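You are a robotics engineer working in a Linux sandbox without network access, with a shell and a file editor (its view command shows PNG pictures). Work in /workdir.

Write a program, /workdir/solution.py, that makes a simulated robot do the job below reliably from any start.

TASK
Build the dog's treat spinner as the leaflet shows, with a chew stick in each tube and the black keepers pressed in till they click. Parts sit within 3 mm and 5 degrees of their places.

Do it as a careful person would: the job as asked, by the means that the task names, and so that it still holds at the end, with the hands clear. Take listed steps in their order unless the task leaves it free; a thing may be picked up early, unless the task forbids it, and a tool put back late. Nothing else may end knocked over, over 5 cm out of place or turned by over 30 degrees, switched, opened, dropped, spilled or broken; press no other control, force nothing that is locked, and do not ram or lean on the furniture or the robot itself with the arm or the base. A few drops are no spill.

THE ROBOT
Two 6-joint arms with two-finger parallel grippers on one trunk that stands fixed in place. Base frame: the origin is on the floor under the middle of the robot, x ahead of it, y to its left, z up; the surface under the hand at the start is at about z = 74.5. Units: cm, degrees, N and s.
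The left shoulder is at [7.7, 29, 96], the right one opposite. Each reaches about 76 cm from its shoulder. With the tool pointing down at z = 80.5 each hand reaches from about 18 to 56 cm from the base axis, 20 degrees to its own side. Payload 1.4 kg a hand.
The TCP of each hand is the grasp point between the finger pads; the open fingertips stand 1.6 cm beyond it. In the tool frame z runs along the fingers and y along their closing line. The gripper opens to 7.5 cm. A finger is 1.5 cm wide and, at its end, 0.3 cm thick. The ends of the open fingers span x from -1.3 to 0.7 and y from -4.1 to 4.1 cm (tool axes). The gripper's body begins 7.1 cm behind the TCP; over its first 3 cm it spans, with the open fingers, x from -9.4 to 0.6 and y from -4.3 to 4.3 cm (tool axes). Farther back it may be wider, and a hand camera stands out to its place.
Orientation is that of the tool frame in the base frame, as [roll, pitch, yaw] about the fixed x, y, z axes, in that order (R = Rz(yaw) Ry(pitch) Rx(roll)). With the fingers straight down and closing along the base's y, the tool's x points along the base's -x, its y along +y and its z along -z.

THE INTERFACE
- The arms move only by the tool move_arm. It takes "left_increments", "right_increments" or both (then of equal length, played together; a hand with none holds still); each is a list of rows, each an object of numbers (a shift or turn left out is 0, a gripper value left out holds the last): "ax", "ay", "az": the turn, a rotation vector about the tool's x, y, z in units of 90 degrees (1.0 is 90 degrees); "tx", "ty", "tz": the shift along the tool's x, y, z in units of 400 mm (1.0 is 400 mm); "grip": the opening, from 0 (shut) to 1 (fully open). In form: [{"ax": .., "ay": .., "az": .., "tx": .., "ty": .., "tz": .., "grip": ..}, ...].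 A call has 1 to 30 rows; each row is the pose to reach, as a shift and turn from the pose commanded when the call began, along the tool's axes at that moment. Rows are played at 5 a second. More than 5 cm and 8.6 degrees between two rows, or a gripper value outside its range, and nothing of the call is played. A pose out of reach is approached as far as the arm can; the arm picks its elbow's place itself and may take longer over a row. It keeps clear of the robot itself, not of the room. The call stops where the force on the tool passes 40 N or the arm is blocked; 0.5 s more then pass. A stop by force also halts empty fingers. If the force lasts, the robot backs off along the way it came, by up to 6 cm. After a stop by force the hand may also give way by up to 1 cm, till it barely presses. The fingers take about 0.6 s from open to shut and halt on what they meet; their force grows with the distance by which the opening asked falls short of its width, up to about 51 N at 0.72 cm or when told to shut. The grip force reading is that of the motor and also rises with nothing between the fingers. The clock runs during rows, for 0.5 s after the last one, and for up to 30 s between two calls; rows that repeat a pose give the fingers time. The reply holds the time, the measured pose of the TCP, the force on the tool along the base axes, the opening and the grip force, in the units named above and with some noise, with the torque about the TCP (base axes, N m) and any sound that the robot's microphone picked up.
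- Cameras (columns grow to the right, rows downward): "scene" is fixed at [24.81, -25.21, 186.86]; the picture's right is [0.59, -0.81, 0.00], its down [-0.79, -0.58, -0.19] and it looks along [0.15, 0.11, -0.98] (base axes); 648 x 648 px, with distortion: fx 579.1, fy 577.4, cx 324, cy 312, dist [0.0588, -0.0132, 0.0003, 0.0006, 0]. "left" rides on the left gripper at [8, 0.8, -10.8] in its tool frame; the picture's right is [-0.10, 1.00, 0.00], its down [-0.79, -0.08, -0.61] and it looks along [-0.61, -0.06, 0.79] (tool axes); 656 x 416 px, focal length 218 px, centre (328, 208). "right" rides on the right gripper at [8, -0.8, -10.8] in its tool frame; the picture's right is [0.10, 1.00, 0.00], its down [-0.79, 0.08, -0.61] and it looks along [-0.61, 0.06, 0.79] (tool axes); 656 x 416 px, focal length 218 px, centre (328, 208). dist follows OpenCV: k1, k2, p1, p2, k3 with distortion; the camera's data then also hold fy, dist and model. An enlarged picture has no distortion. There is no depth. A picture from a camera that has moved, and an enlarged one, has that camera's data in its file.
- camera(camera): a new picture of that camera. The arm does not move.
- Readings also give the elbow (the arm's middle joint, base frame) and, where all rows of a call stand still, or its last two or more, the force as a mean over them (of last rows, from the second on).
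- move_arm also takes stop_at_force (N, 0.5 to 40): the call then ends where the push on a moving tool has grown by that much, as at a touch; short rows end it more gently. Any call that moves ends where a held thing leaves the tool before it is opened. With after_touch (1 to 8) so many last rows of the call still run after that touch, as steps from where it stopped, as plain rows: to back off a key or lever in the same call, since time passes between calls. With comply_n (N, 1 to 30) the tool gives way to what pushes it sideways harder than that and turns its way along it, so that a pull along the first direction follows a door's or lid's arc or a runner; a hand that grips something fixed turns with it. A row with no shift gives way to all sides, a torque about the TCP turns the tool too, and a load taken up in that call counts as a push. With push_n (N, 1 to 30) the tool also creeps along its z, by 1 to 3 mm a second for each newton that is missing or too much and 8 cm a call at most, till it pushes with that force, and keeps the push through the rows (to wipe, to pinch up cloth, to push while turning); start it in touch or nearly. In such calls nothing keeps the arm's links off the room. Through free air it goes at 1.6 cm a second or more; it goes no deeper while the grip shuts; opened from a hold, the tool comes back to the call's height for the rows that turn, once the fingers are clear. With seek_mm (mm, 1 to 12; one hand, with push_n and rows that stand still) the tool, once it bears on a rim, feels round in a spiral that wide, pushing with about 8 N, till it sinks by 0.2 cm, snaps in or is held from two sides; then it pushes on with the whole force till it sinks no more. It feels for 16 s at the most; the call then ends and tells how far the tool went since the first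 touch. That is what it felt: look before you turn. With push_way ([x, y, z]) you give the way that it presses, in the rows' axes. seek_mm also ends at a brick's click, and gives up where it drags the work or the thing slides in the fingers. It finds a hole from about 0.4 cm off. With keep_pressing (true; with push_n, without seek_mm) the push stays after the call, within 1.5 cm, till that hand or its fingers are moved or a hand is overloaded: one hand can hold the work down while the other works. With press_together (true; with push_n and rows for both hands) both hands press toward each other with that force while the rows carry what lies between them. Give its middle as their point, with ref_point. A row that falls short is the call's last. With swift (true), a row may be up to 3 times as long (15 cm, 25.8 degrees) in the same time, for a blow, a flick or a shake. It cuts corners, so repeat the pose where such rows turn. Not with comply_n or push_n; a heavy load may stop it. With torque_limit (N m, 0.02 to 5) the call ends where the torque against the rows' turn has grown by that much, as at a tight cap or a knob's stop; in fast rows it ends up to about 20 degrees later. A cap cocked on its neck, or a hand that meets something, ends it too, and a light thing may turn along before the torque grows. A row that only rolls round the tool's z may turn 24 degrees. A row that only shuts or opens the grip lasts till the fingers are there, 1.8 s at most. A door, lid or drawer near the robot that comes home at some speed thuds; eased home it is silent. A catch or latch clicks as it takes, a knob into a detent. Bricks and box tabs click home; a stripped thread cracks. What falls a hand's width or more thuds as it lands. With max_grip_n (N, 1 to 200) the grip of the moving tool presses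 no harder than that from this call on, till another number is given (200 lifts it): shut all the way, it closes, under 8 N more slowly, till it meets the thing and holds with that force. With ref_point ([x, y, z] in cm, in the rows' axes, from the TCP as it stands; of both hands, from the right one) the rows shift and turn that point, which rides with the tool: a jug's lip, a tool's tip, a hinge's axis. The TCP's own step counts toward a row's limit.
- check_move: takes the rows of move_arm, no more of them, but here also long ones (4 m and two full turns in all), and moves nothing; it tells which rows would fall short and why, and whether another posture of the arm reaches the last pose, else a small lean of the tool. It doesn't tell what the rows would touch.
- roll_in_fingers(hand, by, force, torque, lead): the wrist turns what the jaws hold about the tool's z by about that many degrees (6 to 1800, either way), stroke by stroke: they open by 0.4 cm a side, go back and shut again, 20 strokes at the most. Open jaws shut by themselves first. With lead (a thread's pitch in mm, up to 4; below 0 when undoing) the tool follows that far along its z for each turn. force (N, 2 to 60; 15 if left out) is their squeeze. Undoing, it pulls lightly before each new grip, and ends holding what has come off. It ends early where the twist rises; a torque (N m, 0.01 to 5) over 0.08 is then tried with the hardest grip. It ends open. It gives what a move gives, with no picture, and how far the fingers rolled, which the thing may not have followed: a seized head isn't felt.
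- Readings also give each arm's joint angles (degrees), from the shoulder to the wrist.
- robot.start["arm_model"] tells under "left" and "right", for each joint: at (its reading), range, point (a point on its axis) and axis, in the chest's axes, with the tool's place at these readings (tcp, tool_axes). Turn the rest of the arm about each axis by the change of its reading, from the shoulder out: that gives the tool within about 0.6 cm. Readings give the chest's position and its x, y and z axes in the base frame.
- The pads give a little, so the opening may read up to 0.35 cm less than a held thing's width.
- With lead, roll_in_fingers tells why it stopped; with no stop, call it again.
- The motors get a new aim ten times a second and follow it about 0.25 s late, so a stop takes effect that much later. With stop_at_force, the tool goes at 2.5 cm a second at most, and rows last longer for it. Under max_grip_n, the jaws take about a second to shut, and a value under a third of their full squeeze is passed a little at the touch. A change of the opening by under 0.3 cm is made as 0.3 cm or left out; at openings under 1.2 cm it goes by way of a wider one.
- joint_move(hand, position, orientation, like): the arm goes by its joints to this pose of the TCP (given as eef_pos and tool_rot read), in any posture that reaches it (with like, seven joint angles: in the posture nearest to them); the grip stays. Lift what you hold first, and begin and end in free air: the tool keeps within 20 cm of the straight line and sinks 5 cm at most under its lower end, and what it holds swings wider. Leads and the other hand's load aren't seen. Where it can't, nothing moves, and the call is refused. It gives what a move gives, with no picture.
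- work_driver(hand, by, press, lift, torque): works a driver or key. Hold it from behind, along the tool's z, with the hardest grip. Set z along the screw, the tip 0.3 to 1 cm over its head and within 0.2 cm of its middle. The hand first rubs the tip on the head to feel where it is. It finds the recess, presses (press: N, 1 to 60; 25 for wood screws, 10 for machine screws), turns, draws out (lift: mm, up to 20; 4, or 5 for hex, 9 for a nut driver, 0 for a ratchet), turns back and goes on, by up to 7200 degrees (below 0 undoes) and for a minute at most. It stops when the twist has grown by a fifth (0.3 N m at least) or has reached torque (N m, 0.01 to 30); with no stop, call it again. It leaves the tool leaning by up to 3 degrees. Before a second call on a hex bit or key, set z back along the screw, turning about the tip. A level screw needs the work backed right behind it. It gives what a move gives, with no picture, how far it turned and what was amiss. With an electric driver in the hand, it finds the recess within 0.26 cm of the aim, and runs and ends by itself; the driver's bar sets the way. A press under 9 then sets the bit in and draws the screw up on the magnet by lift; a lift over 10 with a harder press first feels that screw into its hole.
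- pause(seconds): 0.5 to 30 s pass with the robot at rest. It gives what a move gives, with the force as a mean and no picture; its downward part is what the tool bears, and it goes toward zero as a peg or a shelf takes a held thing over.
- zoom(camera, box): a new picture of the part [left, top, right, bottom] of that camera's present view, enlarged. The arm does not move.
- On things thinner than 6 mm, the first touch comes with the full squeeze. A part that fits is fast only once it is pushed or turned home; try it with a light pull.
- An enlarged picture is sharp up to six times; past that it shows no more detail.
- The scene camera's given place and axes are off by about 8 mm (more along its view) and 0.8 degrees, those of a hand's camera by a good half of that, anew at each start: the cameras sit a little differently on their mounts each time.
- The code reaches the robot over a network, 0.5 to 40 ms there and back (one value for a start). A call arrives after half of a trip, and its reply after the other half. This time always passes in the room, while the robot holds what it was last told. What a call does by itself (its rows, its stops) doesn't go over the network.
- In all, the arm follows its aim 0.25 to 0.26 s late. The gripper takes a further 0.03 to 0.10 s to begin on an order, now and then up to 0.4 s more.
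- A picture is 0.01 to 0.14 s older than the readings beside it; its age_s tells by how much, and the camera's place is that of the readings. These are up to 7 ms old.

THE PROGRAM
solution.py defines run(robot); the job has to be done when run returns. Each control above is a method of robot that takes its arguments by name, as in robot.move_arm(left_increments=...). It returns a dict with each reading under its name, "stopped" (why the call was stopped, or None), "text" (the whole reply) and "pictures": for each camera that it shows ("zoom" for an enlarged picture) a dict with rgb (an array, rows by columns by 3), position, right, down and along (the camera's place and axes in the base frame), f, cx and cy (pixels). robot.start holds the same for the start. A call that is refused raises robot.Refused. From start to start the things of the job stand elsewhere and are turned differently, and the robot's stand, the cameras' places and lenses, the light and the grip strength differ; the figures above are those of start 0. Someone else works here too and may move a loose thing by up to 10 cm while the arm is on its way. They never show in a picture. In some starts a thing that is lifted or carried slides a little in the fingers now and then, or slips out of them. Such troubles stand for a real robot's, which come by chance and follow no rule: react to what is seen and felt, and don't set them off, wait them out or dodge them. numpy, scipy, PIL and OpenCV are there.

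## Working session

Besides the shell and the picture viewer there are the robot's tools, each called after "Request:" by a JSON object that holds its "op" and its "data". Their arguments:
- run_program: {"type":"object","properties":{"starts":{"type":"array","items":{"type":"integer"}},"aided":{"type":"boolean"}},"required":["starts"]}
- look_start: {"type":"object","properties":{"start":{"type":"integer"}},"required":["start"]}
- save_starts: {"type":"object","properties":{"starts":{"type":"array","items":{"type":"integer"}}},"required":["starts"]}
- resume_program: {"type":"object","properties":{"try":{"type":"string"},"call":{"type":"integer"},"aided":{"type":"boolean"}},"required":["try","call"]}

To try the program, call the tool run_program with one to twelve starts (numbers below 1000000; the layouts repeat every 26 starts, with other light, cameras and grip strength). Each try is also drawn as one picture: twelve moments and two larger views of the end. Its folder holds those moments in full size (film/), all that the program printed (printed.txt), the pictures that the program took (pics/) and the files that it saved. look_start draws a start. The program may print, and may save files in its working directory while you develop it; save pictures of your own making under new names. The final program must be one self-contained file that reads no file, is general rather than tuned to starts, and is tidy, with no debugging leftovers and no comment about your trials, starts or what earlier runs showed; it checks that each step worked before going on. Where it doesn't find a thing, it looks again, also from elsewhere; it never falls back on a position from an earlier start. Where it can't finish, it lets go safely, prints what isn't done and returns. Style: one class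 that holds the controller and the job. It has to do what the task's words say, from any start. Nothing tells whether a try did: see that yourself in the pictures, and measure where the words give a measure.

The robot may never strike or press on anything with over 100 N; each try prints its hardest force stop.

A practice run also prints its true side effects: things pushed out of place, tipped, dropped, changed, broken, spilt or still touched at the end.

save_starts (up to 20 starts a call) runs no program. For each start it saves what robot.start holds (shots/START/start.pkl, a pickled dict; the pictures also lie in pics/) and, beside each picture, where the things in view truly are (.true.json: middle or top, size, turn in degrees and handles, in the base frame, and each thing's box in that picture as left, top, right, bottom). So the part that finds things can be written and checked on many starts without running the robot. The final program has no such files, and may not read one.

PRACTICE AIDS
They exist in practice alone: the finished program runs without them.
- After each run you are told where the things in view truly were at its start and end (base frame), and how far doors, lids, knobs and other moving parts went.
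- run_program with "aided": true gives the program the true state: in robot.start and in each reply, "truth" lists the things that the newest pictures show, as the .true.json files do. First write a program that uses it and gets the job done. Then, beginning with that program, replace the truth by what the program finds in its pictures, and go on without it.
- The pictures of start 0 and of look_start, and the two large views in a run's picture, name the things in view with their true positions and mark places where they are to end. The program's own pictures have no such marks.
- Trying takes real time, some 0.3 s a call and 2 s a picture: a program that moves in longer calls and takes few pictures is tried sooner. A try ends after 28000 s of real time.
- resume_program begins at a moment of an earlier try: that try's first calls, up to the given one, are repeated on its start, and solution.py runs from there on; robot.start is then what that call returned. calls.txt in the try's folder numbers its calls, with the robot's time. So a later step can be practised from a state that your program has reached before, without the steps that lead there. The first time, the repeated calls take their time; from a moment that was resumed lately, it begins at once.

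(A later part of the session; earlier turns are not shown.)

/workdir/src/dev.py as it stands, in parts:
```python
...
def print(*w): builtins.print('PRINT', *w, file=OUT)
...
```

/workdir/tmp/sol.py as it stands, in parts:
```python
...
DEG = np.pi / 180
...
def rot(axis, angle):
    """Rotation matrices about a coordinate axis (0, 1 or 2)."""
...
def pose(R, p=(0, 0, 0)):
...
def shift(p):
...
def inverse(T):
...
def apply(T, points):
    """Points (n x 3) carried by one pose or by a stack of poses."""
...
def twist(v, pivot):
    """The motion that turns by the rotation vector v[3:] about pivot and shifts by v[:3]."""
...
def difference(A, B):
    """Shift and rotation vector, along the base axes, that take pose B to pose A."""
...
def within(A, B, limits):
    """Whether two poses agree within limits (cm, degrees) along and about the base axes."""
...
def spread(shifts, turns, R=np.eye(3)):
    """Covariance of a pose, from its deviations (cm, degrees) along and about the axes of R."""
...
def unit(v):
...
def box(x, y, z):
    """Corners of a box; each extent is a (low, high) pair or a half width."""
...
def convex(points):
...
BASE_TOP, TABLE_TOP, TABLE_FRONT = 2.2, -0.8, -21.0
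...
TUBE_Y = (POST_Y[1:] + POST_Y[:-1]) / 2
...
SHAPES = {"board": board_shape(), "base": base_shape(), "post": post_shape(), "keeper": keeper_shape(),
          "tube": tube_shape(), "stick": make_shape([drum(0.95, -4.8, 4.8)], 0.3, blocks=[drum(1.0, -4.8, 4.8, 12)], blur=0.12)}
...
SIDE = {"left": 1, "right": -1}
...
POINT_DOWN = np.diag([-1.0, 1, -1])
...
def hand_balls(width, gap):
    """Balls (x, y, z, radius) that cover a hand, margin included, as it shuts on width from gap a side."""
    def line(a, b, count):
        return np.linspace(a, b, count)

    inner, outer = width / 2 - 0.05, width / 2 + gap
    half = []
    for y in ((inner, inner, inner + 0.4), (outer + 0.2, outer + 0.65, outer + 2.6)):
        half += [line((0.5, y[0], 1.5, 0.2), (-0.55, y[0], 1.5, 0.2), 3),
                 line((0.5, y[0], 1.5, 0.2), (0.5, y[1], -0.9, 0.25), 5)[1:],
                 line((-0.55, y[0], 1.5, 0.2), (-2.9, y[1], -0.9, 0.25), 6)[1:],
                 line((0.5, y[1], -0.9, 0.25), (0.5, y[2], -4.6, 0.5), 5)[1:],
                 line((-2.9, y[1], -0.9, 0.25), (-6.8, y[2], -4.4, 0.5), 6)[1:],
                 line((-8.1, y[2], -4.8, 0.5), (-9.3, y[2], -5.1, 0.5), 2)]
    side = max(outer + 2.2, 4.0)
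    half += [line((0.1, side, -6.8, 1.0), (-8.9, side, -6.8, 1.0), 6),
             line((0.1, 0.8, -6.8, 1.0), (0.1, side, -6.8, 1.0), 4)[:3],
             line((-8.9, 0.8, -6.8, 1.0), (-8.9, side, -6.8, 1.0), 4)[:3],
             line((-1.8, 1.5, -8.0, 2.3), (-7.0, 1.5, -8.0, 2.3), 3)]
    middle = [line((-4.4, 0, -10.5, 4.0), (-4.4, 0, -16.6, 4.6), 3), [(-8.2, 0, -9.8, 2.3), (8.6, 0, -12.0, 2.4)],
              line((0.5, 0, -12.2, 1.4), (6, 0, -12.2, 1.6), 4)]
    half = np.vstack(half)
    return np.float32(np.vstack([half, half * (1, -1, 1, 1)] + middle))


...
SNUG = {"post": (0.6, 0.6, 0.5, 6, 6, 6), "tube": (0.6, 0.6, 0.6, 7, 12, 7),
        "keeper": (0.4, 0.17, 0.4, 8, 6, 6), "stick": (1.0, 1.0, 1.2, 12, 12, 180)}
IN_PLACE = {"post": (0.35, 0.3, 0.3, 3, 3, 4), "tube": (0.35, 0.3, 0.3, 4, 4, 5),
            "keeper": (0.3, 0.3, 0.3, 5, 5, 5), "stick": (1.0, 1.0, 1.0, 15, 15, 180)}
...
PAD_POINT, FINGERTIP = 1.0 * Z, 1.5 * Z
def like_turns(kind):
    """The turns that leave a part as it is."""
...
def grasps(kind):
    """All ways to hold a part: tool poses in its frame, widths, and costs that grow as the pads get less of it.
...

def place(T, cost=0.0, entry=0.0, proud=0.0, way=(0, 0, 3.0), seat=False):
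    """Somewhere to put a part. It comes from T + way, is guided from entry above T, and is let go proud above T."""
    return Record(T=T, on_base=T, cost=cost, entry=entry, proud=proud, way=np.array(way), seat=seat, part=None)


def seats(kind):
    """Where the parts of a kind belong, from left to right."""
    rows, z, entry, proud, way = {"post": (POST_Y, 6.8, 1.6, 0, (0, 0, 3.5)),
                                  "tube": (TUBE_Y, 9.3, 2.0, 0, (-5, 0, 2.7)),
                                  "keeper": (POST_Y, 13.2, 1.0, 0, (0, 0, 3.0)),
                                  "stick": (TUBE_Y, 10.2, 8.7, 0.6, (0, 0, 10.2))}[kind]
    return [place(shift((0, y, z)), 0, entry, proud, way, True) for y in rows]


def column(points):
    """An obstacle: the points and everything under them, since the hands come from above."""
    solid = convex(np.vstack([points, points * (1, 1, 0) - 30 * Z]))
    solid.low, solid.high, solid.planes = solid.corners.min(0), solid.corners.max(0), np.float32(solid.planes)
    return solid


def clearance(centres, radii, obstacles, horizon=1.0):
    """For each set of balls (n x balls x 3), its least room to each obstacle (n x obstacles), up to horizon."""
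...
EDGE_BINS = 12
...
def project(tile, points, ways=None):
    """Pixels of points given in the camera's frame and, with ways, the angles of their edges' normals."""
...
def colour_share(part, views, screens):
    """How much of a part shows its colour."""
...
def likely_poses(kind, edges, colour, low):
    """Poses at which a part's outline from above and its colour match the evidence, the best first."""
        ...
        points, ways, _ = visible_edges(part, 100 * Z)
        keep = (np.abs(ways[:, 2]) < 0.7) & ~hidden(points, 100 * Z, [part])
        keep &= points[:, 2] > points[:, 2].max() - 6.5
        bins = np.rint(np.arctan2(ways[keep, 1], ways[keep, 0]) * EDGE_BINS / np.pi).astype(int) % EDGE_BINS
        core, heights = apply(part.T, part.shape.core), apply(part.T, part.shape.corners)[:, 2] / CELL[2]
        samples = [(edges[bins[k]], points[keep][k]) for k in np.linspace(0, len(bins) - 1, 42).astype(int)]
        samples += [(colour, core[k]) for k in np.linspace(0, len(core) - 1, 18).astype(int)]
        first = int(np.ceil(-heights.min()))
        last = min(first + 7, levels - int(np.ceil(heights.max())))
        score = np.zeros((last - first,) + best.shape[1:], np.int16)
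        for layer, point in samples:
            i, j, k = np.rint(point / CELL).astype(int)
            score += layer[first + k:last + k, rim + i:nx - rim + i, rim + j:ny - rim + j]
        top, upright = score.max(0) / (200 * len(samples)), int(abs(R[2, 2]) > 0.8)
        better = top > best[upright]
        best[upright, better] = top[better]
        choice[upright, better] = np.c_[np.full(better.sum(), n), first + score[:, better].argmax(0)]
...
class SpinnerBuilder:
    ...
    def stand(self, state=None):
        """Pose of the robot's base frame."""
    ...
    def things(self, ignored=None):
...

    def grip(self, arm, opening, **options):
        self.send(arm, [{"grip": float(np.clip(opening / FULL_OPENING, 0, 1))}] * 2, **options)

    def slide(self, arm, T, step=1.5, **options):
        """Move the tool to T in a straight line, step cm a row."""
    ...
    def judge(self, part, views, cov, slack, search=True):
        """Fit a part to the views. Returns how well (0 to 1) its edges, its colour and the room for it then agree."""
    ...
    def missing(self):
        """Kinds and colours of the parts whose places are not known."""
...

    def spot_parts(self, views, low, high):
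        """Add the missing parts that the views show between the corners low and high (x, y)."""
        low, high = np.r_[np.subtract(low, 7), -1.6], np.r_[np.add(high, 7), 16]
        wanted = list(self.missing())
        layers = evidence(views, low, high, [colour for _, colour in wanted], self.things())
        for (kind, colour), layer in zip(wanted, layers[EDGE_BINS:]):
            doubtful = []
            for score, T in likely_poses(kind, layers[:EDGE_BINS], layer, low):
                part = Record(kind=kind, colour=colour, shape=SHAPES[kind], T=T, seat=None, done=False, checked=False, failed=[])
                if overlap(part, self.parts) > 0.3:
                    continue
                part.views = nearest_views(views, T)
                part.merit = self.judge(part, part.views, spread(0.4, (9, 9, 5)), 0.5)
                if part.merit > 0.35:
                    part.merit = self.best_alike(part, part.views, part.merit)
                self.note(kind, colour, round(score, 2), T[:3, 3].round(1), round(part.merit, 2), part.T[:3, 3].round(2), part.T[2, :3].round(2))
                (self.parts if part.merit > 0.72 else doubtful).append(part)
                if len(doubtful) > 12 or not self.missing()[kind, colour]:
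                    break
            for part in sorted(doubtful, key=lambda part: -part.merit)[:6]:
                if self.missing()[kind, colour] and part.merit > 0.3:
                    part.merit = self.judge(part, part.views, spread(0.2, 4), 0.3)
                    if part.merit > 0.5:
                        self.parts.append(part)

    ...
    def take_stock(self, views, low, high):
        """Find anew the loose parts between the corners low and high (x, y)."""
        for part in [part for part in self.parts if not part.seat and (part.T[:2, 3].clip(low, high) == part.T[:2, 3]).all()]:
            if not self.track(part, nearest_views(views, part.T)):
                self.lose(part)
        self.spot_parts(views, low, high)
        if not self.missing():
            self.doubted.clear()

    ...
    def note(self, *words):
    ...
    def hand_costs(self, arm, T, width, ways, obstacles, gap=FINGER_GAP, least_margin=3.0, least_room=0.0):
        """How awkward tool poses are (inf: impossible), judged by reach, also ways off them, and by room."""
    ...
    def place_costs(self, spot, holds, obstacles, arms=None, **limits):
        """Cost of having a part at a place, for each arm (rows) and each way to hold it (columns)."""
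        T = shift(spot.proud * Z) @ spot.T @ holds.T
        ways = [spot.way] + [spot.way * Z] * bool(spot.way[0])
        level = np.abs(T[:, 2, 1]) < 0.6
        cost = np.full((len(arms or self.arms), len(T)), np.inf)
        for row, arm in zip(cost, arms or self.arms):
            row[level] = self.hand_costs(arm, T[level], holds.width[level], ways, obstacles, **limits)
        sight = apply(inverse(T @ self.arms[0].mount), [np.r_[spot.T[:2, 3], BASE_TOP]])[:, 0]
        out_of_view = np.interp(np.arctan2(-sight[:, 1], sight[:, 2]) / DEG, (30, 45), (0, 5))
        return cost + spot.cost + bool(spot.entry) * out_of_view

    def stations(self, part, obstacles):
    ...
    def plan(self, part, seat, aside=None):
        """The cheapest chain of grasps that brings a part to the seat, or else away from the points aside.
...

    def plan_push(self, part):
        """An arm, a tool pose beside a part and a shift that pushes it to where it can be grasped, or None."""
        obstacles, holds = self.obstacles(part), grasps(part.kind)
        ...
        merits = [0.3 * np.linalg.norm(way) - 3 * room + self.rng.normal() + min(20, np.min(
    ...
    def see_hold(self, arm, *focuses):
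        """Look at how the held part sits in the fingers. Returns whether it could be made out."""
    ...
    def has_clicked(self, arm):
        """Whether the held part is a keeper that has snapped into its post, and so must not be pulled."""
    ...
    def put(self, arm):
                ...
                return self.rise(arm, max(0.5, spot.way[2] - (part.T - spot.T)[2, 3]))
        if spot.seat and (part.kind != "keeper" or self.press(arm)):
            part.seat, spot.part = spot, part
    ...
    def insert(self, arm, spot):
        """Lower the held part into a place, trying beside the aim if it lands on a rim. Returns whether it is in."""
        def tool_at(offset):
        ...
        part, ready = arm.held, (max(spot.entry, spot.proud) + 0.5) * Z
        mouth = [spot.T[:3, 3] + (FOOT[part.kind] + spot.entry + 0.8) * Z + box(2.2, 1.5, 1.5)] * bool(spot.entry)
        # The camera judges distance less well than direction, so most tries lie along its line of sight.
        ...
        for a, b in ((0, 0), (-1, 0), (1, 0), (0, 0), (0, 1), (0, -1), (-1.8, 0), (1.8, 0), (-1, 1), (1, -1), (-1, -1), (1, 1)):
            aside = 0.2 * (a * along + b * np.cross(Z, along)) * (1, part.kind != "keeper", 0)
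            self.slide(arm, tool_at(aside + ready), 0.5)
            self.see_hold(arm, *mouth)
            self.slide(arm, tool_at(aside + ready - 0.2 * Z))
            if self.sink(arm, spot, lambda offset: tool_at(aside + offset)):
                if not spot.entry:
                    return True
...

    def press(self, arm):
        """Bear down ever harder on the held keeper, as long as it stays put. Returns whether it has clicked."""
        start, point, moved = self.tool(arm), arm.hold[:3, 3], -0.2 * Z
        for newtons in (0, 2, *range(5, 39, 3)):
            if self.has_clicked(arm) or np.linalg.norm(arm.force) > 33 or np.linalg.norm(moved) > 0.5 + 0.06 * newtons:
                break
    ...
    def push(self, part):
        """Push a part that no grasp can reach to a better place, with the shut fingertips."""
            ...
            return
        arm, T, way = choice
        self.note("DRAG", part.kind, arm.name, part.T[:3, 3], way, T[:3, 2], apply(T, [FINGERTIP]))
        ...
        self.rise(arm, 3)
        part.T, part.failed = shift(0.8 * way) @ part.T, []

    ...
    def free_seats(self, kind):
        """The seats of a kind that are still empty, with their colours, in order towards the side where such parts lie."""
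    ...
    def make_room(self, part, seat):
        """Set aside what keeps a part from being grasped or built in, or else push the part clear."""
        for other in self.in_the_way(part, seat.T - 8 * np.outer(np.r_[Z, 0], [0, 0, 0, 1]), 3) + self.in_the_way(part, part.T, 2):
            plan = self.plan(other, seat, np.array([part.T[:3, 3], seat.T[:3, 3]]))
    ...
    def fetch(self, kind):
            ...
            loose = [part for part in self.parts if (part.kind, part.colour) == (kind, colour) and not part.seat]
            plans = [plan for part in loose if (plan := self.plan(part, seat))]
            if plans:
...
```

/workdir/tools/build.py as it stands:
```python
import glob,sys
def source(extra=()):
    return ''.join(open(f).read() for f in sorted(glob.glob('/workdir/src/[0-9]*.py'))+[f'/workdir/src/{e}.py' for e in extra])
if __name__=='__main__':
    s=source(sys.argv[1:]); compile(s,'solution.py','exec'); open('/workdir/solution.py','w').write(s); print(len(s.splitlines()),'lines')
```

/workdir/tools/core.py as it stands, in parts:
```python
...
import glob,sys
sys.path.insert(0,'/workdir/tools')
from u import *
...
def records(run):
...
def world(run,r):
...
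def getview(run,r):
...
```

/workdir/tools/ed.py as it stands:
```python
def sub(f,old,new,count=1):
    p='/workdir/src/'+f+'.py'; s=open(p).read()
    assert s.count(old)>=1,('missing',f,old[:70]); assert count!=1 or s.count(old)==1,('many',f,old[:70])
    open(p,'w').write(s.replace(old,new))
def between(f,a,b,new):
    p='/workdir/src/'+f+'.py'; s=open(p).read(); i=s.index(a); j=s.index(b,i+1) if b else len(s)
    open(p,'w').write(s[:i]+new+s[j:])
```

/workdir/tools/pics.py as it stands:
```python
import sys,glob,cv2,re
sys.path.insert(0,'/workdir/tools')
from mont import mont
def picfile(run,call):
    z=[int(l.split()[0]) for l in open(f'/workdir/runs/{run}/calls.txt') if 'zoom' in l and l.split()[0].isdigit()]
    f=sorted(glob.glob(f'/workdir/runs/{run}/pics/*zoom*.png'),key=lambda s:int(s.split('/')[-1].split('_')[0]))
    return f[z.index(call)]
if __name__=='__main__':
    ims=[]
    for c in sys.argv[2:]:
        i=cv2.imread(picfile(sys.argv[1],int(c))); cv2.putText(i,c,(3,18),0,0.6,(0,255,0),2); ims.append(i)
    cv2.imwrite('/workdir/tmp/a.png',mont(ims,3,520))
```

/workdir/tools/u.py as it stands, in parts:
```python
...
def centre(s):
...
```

```bash
cd /workdir && cat > tmp/p.py <<'E'
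import sys; sys.path.insert(0,'/workdir/tools')
from ed import *
sub('25_grasps','(TUBE_Y, 10.2, 8.7, 0.6, (0, 0, 10.2))','(TUBE_Y, 10.8, 8.1, 0.15, (0, 0, 9.8))')
sub('20_shapes','(8.6, 0, -12.0, 2.4)]','(8.6, 0, -11.8, 3.1)]')
sub('25_grasps','"keeper": (0.4, 0.17, 0.4, 8, 6, 6)','"keeper": (0.4, 0.12, 0.45, 5, 6, 6)')
sub('25_grasps','"tube": (0.35, 0.3, 0.3, 4, 4, 5)','"tube": (0.35, 0.3, 0.3, 4, 4, 10)')
sub('70_plan','''        sight = apply(inverse(T @ self.arms[0].mount), [np.r_[spot.T[:2, 3], BASE_TOP]])[:, 0]
        out_of_view = np.interp(np.arctan2(-sight[:, 1], sight[:, 2]) / DEG, (30, 45), (0, 5))
        return cost + spot.cost + bool(spot.entry) * out_of_view
''','''        if spot.entry:
            # To guide a part in, the camera has to look down on the place; to press it, the tool has to stand steep.
            camera = T @ self.arms[0].mount
            sight = apply(inverse(camera), [np.r_[spot.T[:2, 3], BASE_TOP]])[:, 0]
            cost += np.interp(np.arctan2(-sight[:, 1], sight[:, 2]) / DEG, (30, 45, 60), (0, 5, 15))
            cost += np.interp(camera[:, 2, 3] - T[:, 2, 3], (0, 4), (15, 0))
            cost += spot.pressed * np.interp(-T[:, 2, 2], (0.3, 0.6, 0.8, 1), (8, 3, 1, 0))
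        return cost + spot.cost
''')
sub('25_grasps','way=(0, 0, 3.0), seat=False):','way=(0, 0, 3.0), seat=False, pressed=False):')
sub('25_grasps','seat=seat, part=None)','seat=seat, pressed=pressed, part=None)')
sub('25_grasps','way, True) for y in rows]','way, True, kind == "keeper") for y in rows]')
sub('80_act','(part.kind != "keeper" or self.press(arm))','(not spot.pressed or self.press(arm))')
sub('80_act','(1, part.kind != "keeper", 0)','(1, not spot.pressed, 0)')
sub('80_act','''                self.see_hold(arm, *mouth)
                self.note("in"''','''                self.see_hold(arm, *mouth)
                if spot.pressed:
                    self.centre(arm, spot, tool_at)
                self.note("in"''')
sub('80_act','''box(2.2, 1.5, 1.5)] * bool(spot.entry)''','''box(2.2, 1.5, 1.5)] * (spot.entry > 1)''')
sub('80_act','''    def press(self''','''    def centre(self, arm, spot, tool_at):
        """Nudge the held keeper along its slot till it is flush with its post."""
        aim = -0.1 * Z
        for _ in range(4):
            miss = (arm.held.T - spot.T)[:3, 3] @ spot.T[:3, 1]
            self.note("centre", round(miss, 2))
            if abs(miss) < 0.06 or self.has_clicked(arm):
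                break
            aim = aim - np.clip(miss, -0.15, 0.15) * spot.T[:3, 1]
            self.slide(arm, tool_at(aim), in_touch=True)
            self.see_hold(arm)

    def press(self''')
sub('25_grasps','def column(','''def pushed(part, contact, way):
    """The poses that a part goes through as a point of it is pushed along way, in six steps."""
    poses, size = [part.T], np.hypot(*(part.shape.core @ part.T[:2, :3].T).T).mean() + 0.3
    for point in np.linspace(contact, contact + way, 6, endpoint=False):
        lever = (point - poses[-1][:3, 3]) * (1, 1, 0)
        move = (size ** 2 * way + (lever @ way) * lever) / (size ** 2 + lever @ lever) / 6
        poses.append(twist(np.r_[move, np.cross(lever, move) / size ** 2], poses[-1][:3, 3]) @ poses[-1])
    return np.array(poses)


def column(''')
between('70_plan','    def plan_push','','''    def useful_pushes(self, part, obstacles):
        """Pushes (contact point, shift, pose after it) that may leave a part easier to grasp, the best first."""
        holds, body, found = grasps(part.kind), convex(apply(part.T, part.shape.corners)), []
        shoulders = apply(self.stand(), [(6, 30 * side, 96) for side in SIDE.values()])[:, None, :2]
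        for angle, length, share in itertools.product(np.arange(0, 360, 22.5), (3, 6), (-0.7, 0, 0.7)):
            ahead, aside, _ = rot(2, angle * DEG).T
            inner = body.centre + share * unit(body.corners @ aside - body.centre @ aside) @ (body.corners - body.centre) / np.sqrt(len(body.corners))
            rear = body.planes[body.planes[:, :3] @ ahead < -0.01]
            depths = (rear[:, :3] @ inner + rear[:, 3]) / (rear[:, :3] @ ahead)
            if unit(rear[np.argmin(depths), :2]) @ ahead[:2] > -0.8:
                continue
            poses = pushed(part, inner - depths.min() * ahead, length * ahead)
            room = clearance(apply(poses, part.shape.skin) + 0.25 * Z, 0, obstacles).min(1)
            far = np.linalg.norm(poses[:, :2, 3] - shoulders, axis=2).min(0).clip(48) + (TABLE_FRONT + 8 - poses[:, 0, 3]).clip(0) * 10
            grasp = np.min(self.place_costs(place(poses[-1]), holds, obstacles) + holds.cost)
            cost = min(grasp, 12) + 1.5 * (far[-1] - far[0]) - 3 * room[-1] - 10 * min(room.min() - min(room[0], 0), 0)
            if cost < 13:
                found.append((cost + self.rng.normal(), inner - depths.min() * ahead, length * ahead, poses[-1]))
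        return [push[1:] for push in sorted(found, key=lambda push: push[0])]

    def plan_push(self, part):
        """An arm, its tool's pose beside a part, a useful shift and the part's pose after it, or None."""
        turns = np.array(list(itertools.product(range(0, 360, 30), range(0, 76, 15), range(0, 360, 30)))) * DEG
        R = rot(2, turns[:, 0]) @ rot(1, turns[:, 1]) @ rot(2, turns[:, 2]) @ POINT_DOWN
        obstacles, everything, shut = self.obstacles(part), self.obstacles(), np.zeros(len(R))
        ground = apply(part.T, part.shape.corners)[:, 2].min()
        for (contact, way, after), height, gap in itertools.product(self.useful_pushes(part, obstacles), (-0.3, 0.4), (1.5, 0.8)):
            tip = np.minimum(contact, (np.inf, np.inf, ground + 2)) + height * Z - gap * unit(way)
            T, way = pose(R, tip - R @ FINGERTIP), way + (gap - 0.5) * unit(way)
            cost = np.array([self.hand_costs(arm, T, shut, [3 * Z], everything, 0) + turns[:, 1] + sum(
                self.hand_costs(arm, shift(share * way) @ T, shut, [3 * Z], obstacles, 0) for share in (0.35, 0.7, 1))
                for arm in self.arms])
            row, k = np.unravel_index(np.argmin(cost), cost.shape)
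            if np.isfinite(cost[row, k]):
                return self.arms[row], T[k], way, after
        return None
''')
sub('70_plan','''            ahead, aside, _ = rot(2, angle * DEG).T
            inner = body.centre + share * unit(body.corners @ aside - body.centre @ aside) @ (body.corners - body.centre) / np.sqrt(len(body.corners))
''','''            ahead, inner = rot(2, angle * DEG) @ X, body.centre + share * half_length
''')
sub('70_plan','''        shoulders = apply''','''        extent = part.shape.corners.max(0)
        half_length = part.T[:3, np.argmax(extent)] * extent.max()
        shoulders = apply''')
sub('80_act','arm, T, way = choice','arm, T, way, after = choice')
sub('80_act','shift(0.8 * way) @ part.T, []','after, []')
# high search, seats as candidates
sub('60_find','''    def spot_parts(self, views, low, high):
        """Add the missing parts that the views show between the corners low and high (x, y)."""
        low, high = np.r_[np.subtract(low, 7), -1.6], np.r_[np.add(high, 7), 16]
''','''    def spot_parts(self, views, low, high, floor):
        """Add the missing parts that the views show between the corners low and high (x, y), a little over floor."""
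        low, high = np.r_[np.subtract(low, 7), floor], np.r_[np.add(high, 7), floor + 17.6]
''')
sub('60_find','''        self.spot_parts(views, low, high)
        if not self.missing():
''','''        if self.missing():
            self.spot_parts(views, low, high, TABLE_TOP - 0.8)
        tops = [part.T[:2, 3] for part in self.parts if part.seat and np.abs(part.T[:2, 3].clip(low, high) - part.T[:2, 3]).max() < 4]
        if self.missing() and tops:
            self.spot_parts(views, np.min(tops, 0) - 4, np.max(tops, 0) + 4, 11.2)
        if not self.missing():
''')
sub('60_find','''            for score, T in likely_poses(kind, layers[:EDGE_BINS], layer, low):
''','''            tried = [(1, seat.T) for seat, _ in self.free_seats(kind) if seat.cost]
            for score, T in itertools.chain(tried, likely_poses(kind, layers[:EDGE_BINS], layer, low)):
''')
sub('35_spot','first + 7,','first + 9,')
sub('90_job','''            plans = [plan for part in loose''','''            for part in loose:
                if not seat.pressed and any(within(T, seat.T, IN_PLACE[kind]) for T in part.T @ like_turns(kind)):
                    part.seat, seat.part = seat, part
                    return None
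            plans = [plan for part in loose''')
sub('90_job','seat.T - 8 * np.outer(np.r_[Z, 0], [0, 0, 0, 1])','shift(-3 * Z) @ seat.T')
sub('dev','    def grip(self','''    def press(self, arm):
        ok = super().press(arm)
        if ok: self.see_hold(arm); self.note('BIAS', difference(arm.held.T, arm.plan.seat.T) * [1, 1, 1, 57, 57, 57])
        return ok
    def grip(self''')
E
python3 tmp/p.py && python3 tools/build.py dev && cat > tmp/e.py <<'E'
import sys,time; sys.path.insert(0,'/workdir/tools')
from core import *
np.set_printoptions(precision=2,suppress=True,linewidth=200)
run='017_start2'; R=records(run)
for n in (221,260,300,340):
    r=R[min(k for k in R if k>=n)]; b,arm=world(run,r); t=time.time()
    p=[p for p in b.parts if p.kind=='post' and not p.seat][0]
    c=b.plan_push(p); print(p.T[:3,3],p.T[:3,2],time.time()-t)
    if c:
        print('   ',c[0].name,apply(c[1],[FINGERTIP]),c[1][:3,2],c[2],c[3][:3,3],c[3][:3,2]); p.T=c[3]; pl=b.plan(p,b.free_seats('post')[0][0]); print('   ',pl and pl.cost)
for run in ('017_start0','017_start3'):
    R=records(run)
    for l in open(f'runs/{run}/log.txt'):
        if 'INSPECT' in l and ('tube' in l or 'stick' in l):
            r=R[int(l.split()[0])]; b,arm=world(run,r); v=getview(run,r)
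            seat=min(b.seats['stick'],key=lambda s:np.linalg.norm(project(v.tiles[1],apply(inverse(v.T),[s.T[:3,3]]))-(328,208)))
            there=seat.part
            b.parts=[p for p in b.parts if p is not there]
            p=Record(kind='stick',colour='brown',shape=SHAPES['stick'],T=seat.T); out=[]
            for cov,sl,se in ((spread((0.2, 0.2, 0.1), (1, 1, 3)), 0.25, False), (spread(0.7, 10), 0.7, True)):
                p.T=seat.T; out+=[round(b.judge(p,[v],cov,sl,se),2),round(colour_share(p,[v],b.things()),2),(p.T-seat.T)[:3,3]]
            print(l.split()[:3],bool(there),*out)
E
python3 tmp/e.py
```

```text
1820 lines
[ 3.88 38.9   1.03] [-0.43  0.9  -0.02] 0.6937465667724609
    left [[ 5.65 42.99  1.33]] [ 0.43  0.25 -0.87] [-4.  0.  0.] [ 2.31 39.01  1.03] [-0.71  0.7  -0.02]
    10.45756893979102
[ 6.51 46.88  0.46] [-0.12  0.99 -0.04] 0.32202911376953125
    left [[10.55 42.63  1.02]] [ 0.61  0.35 -0.71] [-7.  0.  0.] [ 3.65 47.72  0.46] [ 0.51  0.86 -0.04]
    19.35148173934209
[10.23 48.41  0.19] [-0.36  0.93 -0.02] 0.7893290519714355
    left [[14.17 41.82  0.67]] [ 0.87 -0.   -0.5 ] [-2.83  2.83  0.  ] [ 8.74 50.83  0.19] [-0.25  0.97 -0.02]
    None
[13.88 53.32  0.33] [-0.5   0.86  0.  ] 0.9387683868408203
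    left [[16.66 46.05  0.73]] [ 0.75  0.43 -0.5 ] [-1.53  3.7   0.  ] [12.8  56.12  0.33] [-0.49  0.87  0.  ]
    None
['279', 'INSPECT', 'tube'] False 0.0 0.0 [-0.    0.01 -0.  ] 0.1 0.0 [-0.46  0.21 -0.55]
['312', 'INSPECT', 'tube'] False 0.02 0.0 [0.01 0.01 0.  ] 0.1 0.0 [-0.35 -0.16 -0.52]
['346', 'INSPECT', 'tube'] False 0.03 0.0 [0.02 0.01 0.  ] 0.12 0.0 [-0.52  0.27 -0.4 ]
['592', 'INSPECT', 'stick'] True 0.69 1.0 [ 0.02 -0.11  0.01] 0.69 1.0 [ 0.01 -0.12 -0.04]
['625', 'INSPECT', 'stick'] True 0.49 0.88 [-0.02 -0.1  -0.01] 0.72 1.0 [-0.12 -0.09 -0.06]
['660', 'INSPECT', 'stick'] True 0.72 1.0 [0.   0.03 0.  ] 0.71 1.0 [-0.05  0.07 -0.01]
['663', 'INSPECT', 'tube'] True 0.7 1.0 [ 0.02 -0.12  0.01] 0.7 1.0 [-0.01 -0.09 -0.05]
['666', 'INSPECT', 'tube'] True 0.58 1.0 [-0.02 -0.11 -0.01] 0.74 0.88 [-0.11 -0.1  -0.06]
['669', 'INSPECT', 'tube'] True 0.74 1.0 [-0.03  0.02 -0.01] 0.74 1.0 [-0.07  0.06 -0.04]
['220', 'INSPECT', 'tube'] False 0.07 0.0 [-0.   -0.05  0.  ] 0.17 0.0 [-0.31  0.37 -0.49]
['255', 'INSPECT', 'tube'] False 0.06 0.0 [ 0.02 -0.03  0.01] 0.14 0.0 [-0.43  0.18 -0.53]
['289', 'INSPECT', 'tube'] False 0.0 0.0 [-0.03  0.01 -0.01] 0.1 0.0 [-0.39  0.19 -0.43]
['667', 'INSPECT', 'stick'] True 0.72 1.0 [-0.07  0.01 -0.02] 0.27 0.67 [-0.72 -0.18 -0.33]
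['700', 'INSPECT', 'stick'] True 0.69 1.0 [-0.01  0.08 -0.  ] 0.74 1.0 [-0.05  0.07 -0.05]
['735', 'INSPECT', 'stick'] True 0.72 1.0 [-0.04 -0.07 -0.01] 0.74 1.0 [-0.06 -0.04 -0.09]
['738', 'INSPECT', 'tube'] True 0.65 1.0 [-0.08  0.04 -0.02] 0.61 1.0 [-0.11  0.1  -0.1 ]
['741', 'INSPECT', 'tube'] True 0.6 1.0 [-0.07  0.06 -0.02] 0.73 1.0 [-0.09  0.07 -0.1 ]
['744', 'INSPECT', 'tube'] True 0.73 1.0 [-0.01 -0.05 -0.  ] 0.73 1.0 [-0.02 -0.03 -0.05]
```

Request:
{"op": "run_program", "data": {"starts": [1,2,4,5,6,7,8,9,10,11,12,13], "aided": true}}

```text
start 1: the program ran to its end; ended at 1559 s after 802 calls; force stops 0; side effects: none; picture: runs/018_start1/film.png
truly, at the start (base frame, cm): forked post middle [54.8, 40.0, 76.2], turned 49.0 degrees; forked post middle [36.7, 27.3, 77.3], turned -1.0 degrees; forked post middle [35.2, -2.3, 76.2], turned -10.0 degrees; forked post middle [48.6, 19.2, 77.0], turned 92.0 degrees; treat tube middle [50.5, -38.2, 80.0], turned -172.0 degrees; chew stick middle [38.2, -18.5, 80.1], turned -90.0 degrees; treat tube middle [44.1, -22.6, 80.0], turned 97.0 degrees; chew stick middle [38.2, -25.5, 80.1], turned -90.0 degrees; treat tube middle [41.2, -45.3, 76.4], turned 166.0 degrees; chew stick middle [38.2, -32.5, 80.1], turned -90.0 degrees; axle keeper middle [34.1, 36.6, 76.2], turned 178.0 degrees; axle keeper middle [38.4, 18.4, 76.2], turned 40.0 degrees; axle keeper middle [52.3, 34.2, 76.2], turned 105.0 degrees; axle keeper middle [36.6, 45.1, 75.8], turned 90.0 degrees; spinner work board middle [50.7, 2.5, 75.9], turned -90.0 degrees; spinner base middle [50.7, 2.5, 76.4], turned -90.0 degrees
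truly, at the end (base frame, cm): forked post middle [50.7, 5.6, 82.1], turned -91.0 degrees; forked post middle [50.7, -0.6, 82.1], turned 90.0 degrees; forked post middle [50.7, -6.8, 82.1], turned 90.0 degrees; forked post middle [50.7, 11.8, 82.1], turned -90.0 degrees; treat tube middle [50.7, 8.6, 84.6], turned 90.0 degrees; chew stick middle [50.7, 8.8, 86.1], turned -74.0 degrees; treat tube middle [50.8, 2.5, 84.6], turned 91.0 degrees; chew stick middle [50.7, -3.8, 86.1], turned -90.0 degrees; treat tube middle [50.7, -3.7, 84.6], turned 89.0 degrees; chew stick middle [50.6, 2.6, 86.1], turned -105.0 degrees; axle keeper middle [50.7, 5.6, 88.5], turned 90.0 degrees; axle keeper middle [50.7, -6.8, 88.5], turned -90.0 degrees; axle keeper middle [50.7, 11.8, 88.5], turned -90.0 degrees; axle keeper middle [50.7, -0.6, 88.5], turned 90.0 degrees

start 2: the program did not end by itself; ended at 37 s after 33 calls; force stops 0; side effects: none; picture: runs/018_start2/film.png
truly, at the start (base frame, cm): forked post middle [44.7, 38.4, 76.9], turned 0.0 degrees; forked post middle [64.6, 41.4, 76.2], turned -73.0 degrees; forked post middle [49.1, 44.6, 75.9], turned -90.0 degrees; forked post middle [55.5, 19.5, 77.1], turned -89.0 degrees; treat tube middle [64.5, -28.8, 80.0], turned 15.0 degrees; chew stick middle [48.2, -18.5, 80.1], turned -90.0 degrees; treat tube middle [54.1, -22.6, 80.0], turned 3.0 degrees; chew stick middle [48.2, -25.5, 80.1], turned -90.0 degrees; treat tube middle [55.5, -36.5, 80.0], turned -149.0 degrees; chew stick middle [48.2, -32.5, 80.1], turned -90.0 degrees; axle keeper middle [49.3, 15.8, 76.2], turned 7.0 degrees; axle keeper middle [43.4, 34.6, 76.2], turned 180.0 degrees; axle keeper middle [43.8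, 10.2, 76.2], turned -174.0 degrees; axle keeper middle [66.9, 27.3, 76.2], turned -20.0 degrees; tea towel middle [35.0, 80.2, 88.2], its own corners [[18.3, 91.5, 88.0], [18.5, 91.1, 88.2], [19.2, 91.2, 88.3], [19.6, 91.2, 88.6]], 27% lying open; ironing board middle [25.0, 80.0, 43.9], turned 0.0 degrees
truly, at the end (base frame, cm): forked post middle [44.7, 38.4, 76.9], turned 0.0 degrees; forked post middle [64.6, 41.4, 76.2], turned -73.0 degrees; forked post middle [49.1, 44.6, 75.9], turned -90.0 degrees; forked post middle [55.5, 19.5, 77.1], turned -89.0 degrees; treat tube middle [64.5, -28.8, 80.0], turned 15.0 degrees; chew stick middle [48.2, -18.5, 80.1], turned -90.0 degrees; treat tube middle [54.1, -22.6, 80.0], turned 3.0 degrees; chew stick middle [48.2, -25.5, 80.1], turned -90.0 degrees; treat tube middle [55.5, -36.5, 80.0], turned -149.0 degrees; chew stick middle [48.2, -32.5, 80.1], turned -90.0 degrees; axle keeper middle [49.3, 15.8, 76.2], turned 7.0 degrees; axle keeper middle [43.4, 34.6, 76.2], turned 180.0 degrees; axle keeper middle [43.8, 10.2, 76.2], turned -174.0 degrees; axle keeper middle [66.9, 27.3, 76.2], turned -20.0 degrees; tea towel middle [35.0, 80.2, 88.2], its own corners [[18.3, 91.5, 88.0], [18.5, 91.1, 88.2], [19.2, 91.2, 88.3], [19.6, 91.2, 88.6]], 27% lying open; ironing board middle [25.0, 80.0, 43.9], turned 0.0 degrees

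start 4: the simulator could not run this start; take another

start 5: the program did not end by itself; ended at 41 s after 33 calls; force stops 0; side effects: none; picture: runs/018_start5/film.png
truly, at the start (base frame, cm): forked post middle [53.0, 33.6, 76.2], turned 105.0 degrees; forked post middle [37.7, -0.8, 81.5], turned -54.0 degrees; forked post middle [32.7, 24.1, 76.0], turned 0.0 degrees; forked post middle [50.9, 27.5, 81.5], turned 78.0 degrees; treat tube middle [58.3, -51.2, 76.4], turned -168.0 degrees; chew stick middle [38.2, -23.5, 80.1], turned -90.0 degrees; treat tube middle [36.1, -8.3, 80.0], turned -107.0 degrees; chew stick middle [38.2, -30.5, 80.1], turned -90.0 degrees; treat tube middle [53.5, -32.7, 80.0], turned -105.0 degrees; chew stick middle [38.2, -37.5, 80.1], turned -90.0 degrees; axle keeper middle [41.5, 29.5, 76.2], turned -179.0 degrees; axle keeper middle [34.4, 11.0, 76.2], turned 146.0 degrees; axle keeper middle [38.8, 10.8, 76.2], turned 176.0 degrees; axle keeper middle [53.7, 18.8, 76.2], turned -113.0 degrees; tea towel middle [25.0, 75.2, 88.2], its own corners [[8.3, 86.5, 88.0], [8.5, 86.1, 88.2], [9.2, 86.2, 88.3], [9.6, 86.2, 88.6]], 27% lying open; ironing board middle [15.0, 75.0, 43.9], turned 0.0 degrees
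truly, at the end (base frame, cm): forked post middle [53.0, 33.6, 76.2], turned 105.0 degrees; forked post middle [37.7, -0.8, 81.5], turned -54.0 degrees; forked post middle [32.7, 24.1, 76.0], turned 0.0 degrees; forked post middle [50.9, 27.5, 81.5], turned 78.0 degrees; treat tube middle [58.3, -51.2, 76.4], turned -168.0 degrees; chew stick middle [38.2, -23.5, 80.1], turned -90.0 degrees; treat tube middle [36.1, -8.3, 80.0], turned -107.0 degrees; chew stick middle [38.2, -30.5, 80.1], turned -90.0 degrees; treat tube middle [53.5, -32.7, 80.0], turned -105.0 degrees; chew stick middle [38.2, -37.5, 80.1], turned -90.0 degrees; axle keeper middle [41.5, 29.5, 76.2], turned -179.0 degrees; axle keeper middle [34.4, 11.0, 76.2], turned 146.0 degrees; axle keeper middle [38.8, 10.8, 76.2], turned 176.0 degrees; axle keeper middle [53.7, 18.8, 76.2], turned -113.0 degrees; tea towel middle [25.0, 75.2, 88.2], its own corners [[8.3, 86.5, 88.0], [8.5, 86.1, 88.2], [9.2, 86.2, 88.3], [9.6, 86.2, 88.6]], 27% lying open

start 6: the program ran to its end; ended at 2926 s after 2326 calls; force stops 0; side effects: none; picture: runs/018_start6/film.png
truly, at the start (base frame, cm): forked post middle [32.4, 38.0, 75.9], turned 0.0 degrees; forked post middle [34.8, 26.3, 76.9], turned 0.0 degrees; forked post middle [56.0, 26.0, 76.2], turned -31.0 degrees; forked post middle [39.8, 3.2, 76.2], turned -87.0 degrees; treat tube middle [52.6, -50.9, 76.4], turned 175.0 degrees; chew stick middle [38.2, -23.5, 80.1], turned -90.0 degrees; treat tube middle [34.6, -10.7, 80.0], turned -133.0 degrees; chew stick middle [38.2, -30.5, 80.1], turned -90.0 degrees; treat tube middle [52.7, -31.4, 80.0], turned -69.0 degrees; chew stick middle [38.2, -37.5, 80.1], turned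 -90.0 degrees; axle keeper middle [54.9, 35.3, 76.2], turned 105.0 degrees; axle keeper middle [42.7, 20.8, 76.2], turned -5.0 degrees; axle keeper middle [37.3, 11.6, 76.2], turned -154.0 degrees; axle keeper middle [52.6, 20.7, 76.2], turned 73.0 degrees; tea towel middle [25.0, 75.2, 88.2], its own corners [[8.3, 86.5, 88.0], [8.5, 86.1, 88.2], [9.2, 86.2, 88.3], [9.6, 86.2, 88.6]], 27% lying open; spinner base middle [50.7, -2.5, 76.4], turned -90.0 degrees
truly, at the end (base frame, cm): forked post middle [50.7, -5.5, 82.1], turned -90.0 degrees; forked post middle [50.8, -11.7, 82.1], turned 90.0 degrees; forked post middle [50.7, 0.7, 82.1], turned -90.0 degrees; forked post middle [50.7, 6.9, 82.1], turned -90.0 degrees; treat tube middle [50.7, 3.7, 84.6], turned -90.0 degrees; chew stick middle [50.8, -2.5, 86.1], turned -91.0 degrees; treat tube middle [50.7, -2.4, 84.6], turned -90.0 degrees; chew stick middle [50.7, -8.6, 86.1], turned 148.0 degrees; treat tube middle [50.8, -8.6, 84.6], turned 91.0 degrees; chew stick middle [50.8, 3.8, 86.1], turned -89.0 degrees; axle keeper middle [50.7, 6.9, 88.5], turned 90.0 degrees; axle keeper middle [50.8, -11.7, 88.5], turned -90.0 degrees; axle keeper middle [50.7, -5.5, 88.5], turned 90.0 degrees; axle keeper middle [50.7, 0.7, 88.5], turned 90.0 degrees; tea towel middle [25.1, 75.2, 88.2], its own corners [[8.4, 86.6, 88.0], [8.5, 86.2, 88.2], [9.2, 86.3, 88.3], [9.7, 86.2, 88.5]], 27% lying open; ironing board middle [15.0, 75.1, 43.9], turned 0.0 degrees

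start 7: the program ran to its end; ended at 2894 s after 1634 calls; force stops 4, the hardest at 58 N; side effects: none; picture: runs/018_start7/film.png
truly, at the start (base frame, cm): forked post middle [42.9, 5.5, 76.2], turned 31.0 degrees; forked post middle [37.7, 20.4, 76.0], turned 0.0 degrees; forked post middle [43.6, 38.7, 76.5], turned 52.0 degrees; forked post middle [57.3, 17.6, 81.5], turned 156.0 degrees; treat tube middle [60.8, -46.2, 80.0], turned 67.0 degrees; chew stick middle [43.2, -28.5, 80.1], turned -90.0 degrees; treat tube middle [40.4, -18.8, 80.0], turned 10.0 degrees; chew stick middle [43.2, -35.5, 80.1], turned -90.0 degrees; treat tube middle [52.0, -51.5, 79.2], turned -112.0 degrees; chew stick middle [43.2, -42.5, 80.1], turned -90.0 degrees; axle keeper middle [60.7, 27.4, 76.2], turned 80.0 degrees; axle keeper middle [39.3, 32.5, 76.2], turned 165.0 degrees; axle keeper middle [36.0, -7.5, 75.7], turned -169.0 degrees; axle keeper middle [58.1, 10.8, 76.2], turned -126.0 degrees; tea towel middle [30.0, 70.2, 88.2], its own corners [[13.3, 81.5, 88.0], [13.5, 81.1, 88.2], [14.2, 81.2, 88.3], [14.6, 81.2, 88.6]], 27% lying open; ironing board middle [20.0, 70.0, 43.9], turned 0.0 degrees
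truly, at the end (base frame, cm): forked post middle [55.8, -4.4, 82.1], turned -90.0 degrees; forked post middle [55.8, -16.8, 82.1], turned 90.0 degrees; forked post middle [55.8, 1.9, 82.1], turned -90.0 degrees; forked post middle [55.8, -10.6, 82.1], turned 90.0 degrees; treat tube middle [55.8, -1.3, 84.6], turned 90.0 degrees; chew stick middle [55.8, -14.0, 86.1], turned 60.0 degrees; treat tube middle [55.8, -7.4, 84.6], turned 90.0 degrees; chew stick middle [55.7, -7.5, 86.1], turned -75.0 degrees; treat tube middle [55.8, -13.6, 84.6], turned -90.0 degrees; chew stick middle [55.7, -1.4, 86.1], turned -76.0 degrees; axle keeper middle [55.8, -10.6, 88.5], turned 90.0 degrees; axle keeper middle [55.8, -16.8, 88.5], turned -90.0 degrees; axle keeper middle [55.8, 1.9, 88.5], turned -90.0 degrees; axle keeper middle [55.8, -4.4, 88.5], turned 90.0 degrees; tea towel middle [30.0, 70.2, 88.2], its own corners [[13.4, 81.6, 88.0], [13.5, 81.1, 88.2], [14.2, 81.2, 88.3], [14.7, 81.2, 88.5]], 27% lying open; ironing board middle [20.0, 70.0, 43.9], turned 0.0 degrees

start 8: the simulator could not run this start; take another

start 9: the simulator could not run this start; take another

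start 10: the simulator could not run this start; take another

start 11: the simulator could not run this start; take another

start 12: the program did not end by itself; ended at 47 s after 35 calls; force stops 0; side effects: none; picture: runs/018_start12/film.png
truly, at the start (base frame, cm): forked post middle [39.2, 25.1, 77.3], turned 14.0 degrees; forked post middle [51.8, 27.5, 76.2], turned 77.0 degrees; forked post middle [34.4, 10.3, 76.2], turned -16.0 degrees; forked post middle [35.3, -1.2, 76.2], turned 0.0 degrees; treat tube middle [45.8, -32.6, 80.0], turned 23.0 degrees; chew stick middle [38.2, -23.5, 80.1], turned -90.0 degrees; treat tube middle [49.9, -23.7, 80.0], turned -27.0 degrees; chew stick middle [38.2, -30.5, 80.1], turned -90.0 degrees; treat tube middle [56.3, -42.1, 80.0], turned -106.0 degrees; chew stick middle [38.2, -37.5, 80.1], turned -90.0 degrees; axle keeper middle [34.2, 31.8, 76.2], turned 146.0 degrees; axle keeper middle [51.9, 36.5, 76.2], turned 7.0 degrees; axle keeper middle [53.2, 14.5, 76.2], turned -62.0 degrees; axle keeper middle [34.9, -14.1, 76.2], turned -167.0 degrees; spinner base middle [50.7, -2.5, 76.4], turned -90.0 degrees; spinner work board middle [50.7, -2.5, 75.9], turned -90.0 degrees
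truly, at the end (base frame, cm): forked post middle [39.2, 25.1, 77.3], turned 14.0 degrees; forked post middle [51.8, 27.5, 76.2], turned 77.0 degrees; forked post middle [34.4, 10.3, 76.2], turned -16.0 degrees; forked post middle [35.3, -1.2, 76.2], turned 0.0 degrees; treat tube middle [45.8, -32.6, 80.0], turned 23.0 degrees; chew stick middle [38.2, -23.5, 80.1], turned -90.0 degrees; treat tube middle [49.9, -23.7, 80.0], turned -27.0 degrees; chew stick middle [38.2, -30.5, 80.1], turned -90.0 degrees; treat tube middle [56.3, -42.1, 80.0], turned -106.0 degrees; chew stick middle [38.2, -37.5, 80.1], turned -90.0 degrees; axle keeper middle [34.2, 31.8, 76.2], turned 146.0 degrees; axle keeper middle [51.9, 36.5, 76.2], turned 7.0 degrees; axle keeper middle [53.2, 14.5, 76.2], turned -62.0 degrees; axle keeper middle [34.9, -14.1, 76.2], turned -167.0 degrees

start 13: the simulator could not run this start; take another
```

```bash
cd /workdir; free -m; cat /sys/fs/cgroup/memory.max /sys/fs/cgroup/memory.events /sys/fs/cgroup/memory.peak 2>/dev/null; df -h . | tail -1; du -sh runs; for s in 2 4 5 8; do echo == $s; cat runs/018_start$s/printed.txt | tail -3; tail -2 runs/018_start$s/log.txt | cut -c1-150; done; python3 tools/rep.py 018_start1/ 018_start6 018_start7 2>&1 | tail -5; python3 tools/rep.py 018 2>&1 | cut -c1-1500
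```

```text
               total        used        free      shared  buff/cache   available
Mem:            3984         334        3566          13         315        3649
Swap:              0           0           0
/dev/vda        252G  4.5G   77G   6% /
3.0G	runs
== 2
28   drive r 7 t35 [ -9.57 -31.13  26.83] err [-0.05  0.03 -0.02  0.02  0.06  0.24] F [-3.5 -0.7 -2.2]
31   drive r 6 t36 [ -5.13 -41.22  25.01] err [-0.18 -0.09 -0.02 -0.11  0.01 -0.05] F [0.1 0.2 1.2]
== 4
33 keeper black 0.7 [-11.6  -1.    0.8] 0.84 [-11.69  -1.01   0.89] [0.01 1.   0.01]
33 keeper black 0.66 [-14.   42.6   0. ] 0.73 [-13.66  42.39   0.5 ] [0.2  0.97 0.16]
== 5
28   drive r 7 t35 [-10.04 -39.86  26.1 ] err [ 0.07 -0.1  -0.08  0.02  0.1  -0.1 ] F [ 1.2 -1.3  0.6]
31   drive r 8 t40 [ -3.8  -51.57  25.88] err [-0.06  0.1  -0.02  0.01 -0.03 -0.02] F [ 3.8 -2.4  1.5]
== 8
189 keeper black 0.34 [-5.4 37.5  2.4] 0.0 [-5.35 37.53  1.52] [ 0.08 -0.05 -1.  ]
189 keeper black 0.32 [-5.4 37.5  0.8] 0.11 [-5.06 37.56  0.81] [0.   1.   0.04]
             ~~~~~~^^^^^^^^^^^^^^^^^^^^^^^^^^^^^^^^^^^^^^^^^^^^^^^^^^^^^^^^^^^^^^^^^^^^^^^^^^
  File "/workdir/tools/rep.py", line 3, in <lambda>
    for d in sorted(glob.glob(f'/workdir/runs/{pat}*'),key=lambda s:int(s.split('start')[1])):
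                                                                    ~~~^^^^^^^^^^^^^^^^^^^^^
ValueError: invalid literal for int() with base 10: '1/log.txt'
018_start1: 33pR>S 63pL {Stopped: (left hand): the held thing left the tool} {post.} 83pL>w 111pL>S 144pL>w 166pL>S 199pL>w 220pL>S 251tR>w 274tL>S 308tR>S 342tR>w {Stopped: (right hand): the held thing left the tool} {tube.} 364tR>w 385tR>S 420kR>S(14N) 470kL>S(17N) 518kL>w {Stopped: (left hand): the held thing left the tool} {keeper.} 540kL>w 561kL>S(14N) 599kL>w 621kR>w 645kL>S(14N) 683sL>S 716sR>S 750sR>S [785trk0.6] BAD {spinner is built.} END801 cpu386
018_start2:
018_start4:
018_start5:
018_start6: 33pL>w 55pR>S 87pL>w 116pL>S 150pL>w 172pL>S 214kL>w 237DRAG [254trk0.6] 254pL [258trk0.58]>w 277pL>S 308tR>w 331tL>S 365tR>S BAD 403tR>S 438kL>w 461kR>S***********>S***********>S***********>S***********>S***********>S*********** 1767kR>S 1806kR>S(17N) 1845kL>w********************** {Stopped: (left hand): the arm was blocked (forearm on something outsid}>w 1937kL>S [1977trk0.56] 1977kR>S(17N) 2021kL {keeper.} 2035kL>w 2058kL>S(14N) 2096kL>w 2119kL>S(14N) 2158sR>S {Stopped: (right hand): the held thing left the tool} {stick.} 2180sR>S 2214sR>S 2249sR>w 2278sR>S [2324trk0.59] {spinner is built.} END2325 cpu496
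018_start7: 33pR>S 65pR>S 95pL {Stopped: (left hand): the force on the tool passed its limit at 48 N } 100pL>w 121pL>w 149pL>S 185pL {Stopped: (left hand): the force on the tool passed its limit at 40 N } 190pL {Stopped: (left hand): the force on the tool passed its limit at 58 N } 194pL>S 227tR>S 262tR 277tR>S 310tR>S 343kL>w 365kR>S(17N) 416DRAG 432DRAG {keeper.} 447kL>w [471trk0.57] 471kR>S(14N) 509kL>w 535kR>S(14N) 584DRAG {keeper.} 602DRAG {Stopped: (right hand): the force on the tool changed by as much as was} 630DRAG {Stopped: (right hand): the force on the tool passed its limit at 44 N } 647DRAG {Stopped: (right hand): the force on the tool changed by as much as was} 671DRAG {Stopped: (right hand): the force on the tool changed by as much as was} 686DRAG {keeper.} 702kL>S 740kL>S {Stopped: (left hand): the arm was blocked}>S* {Stopped: (left hand): the arm was blocked}>S {Stopped: (left hand): the arm was blocked}>S 886kL>w [911trk0.58] 911kL {keeper.} 923kL>w 944kR>w 966kL>S 1004kL {keeper.} 1018kL>S 1057kL>S 1106kL>S 1144kL>S 1182kL>w 1204kL>S 1247kR>S 1285kL>w 1307kL>S 1349kL>w 1371kL>S 1411kL>w 1432kL>S* {Stopped: (left hand): the arm was blocked}>S(17N) 1521sR>S [1556trk0.62] 1556sR>S [1589trk0.63] 1589sR>S [1632trk0.57] {spinner is built.} END1633 cpu649
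018_start8: 65pL>w 87pR>S 119pL>S 150pL>S
018_start9: 66pR>w 87pR>S 118pL>S 155pL>w 177pL>w 205pL>S 238pL>w 260pL>S 292tR>S 326tR>S 368DRAG
018_start10: 33pL>S 64pL>S 95pL>S 126pL>S {Stopped: (left hand): the held thing left the tool} {post.} 147pL>w 168pL>S 200tR>w 222tL>S 256tR>w {Stopped: (right hand): the held thing left the tool} {tube.} 278tR>w 299tL>S 333tR>S 367kR
018_start11:
018_start12:
018_start13:
```

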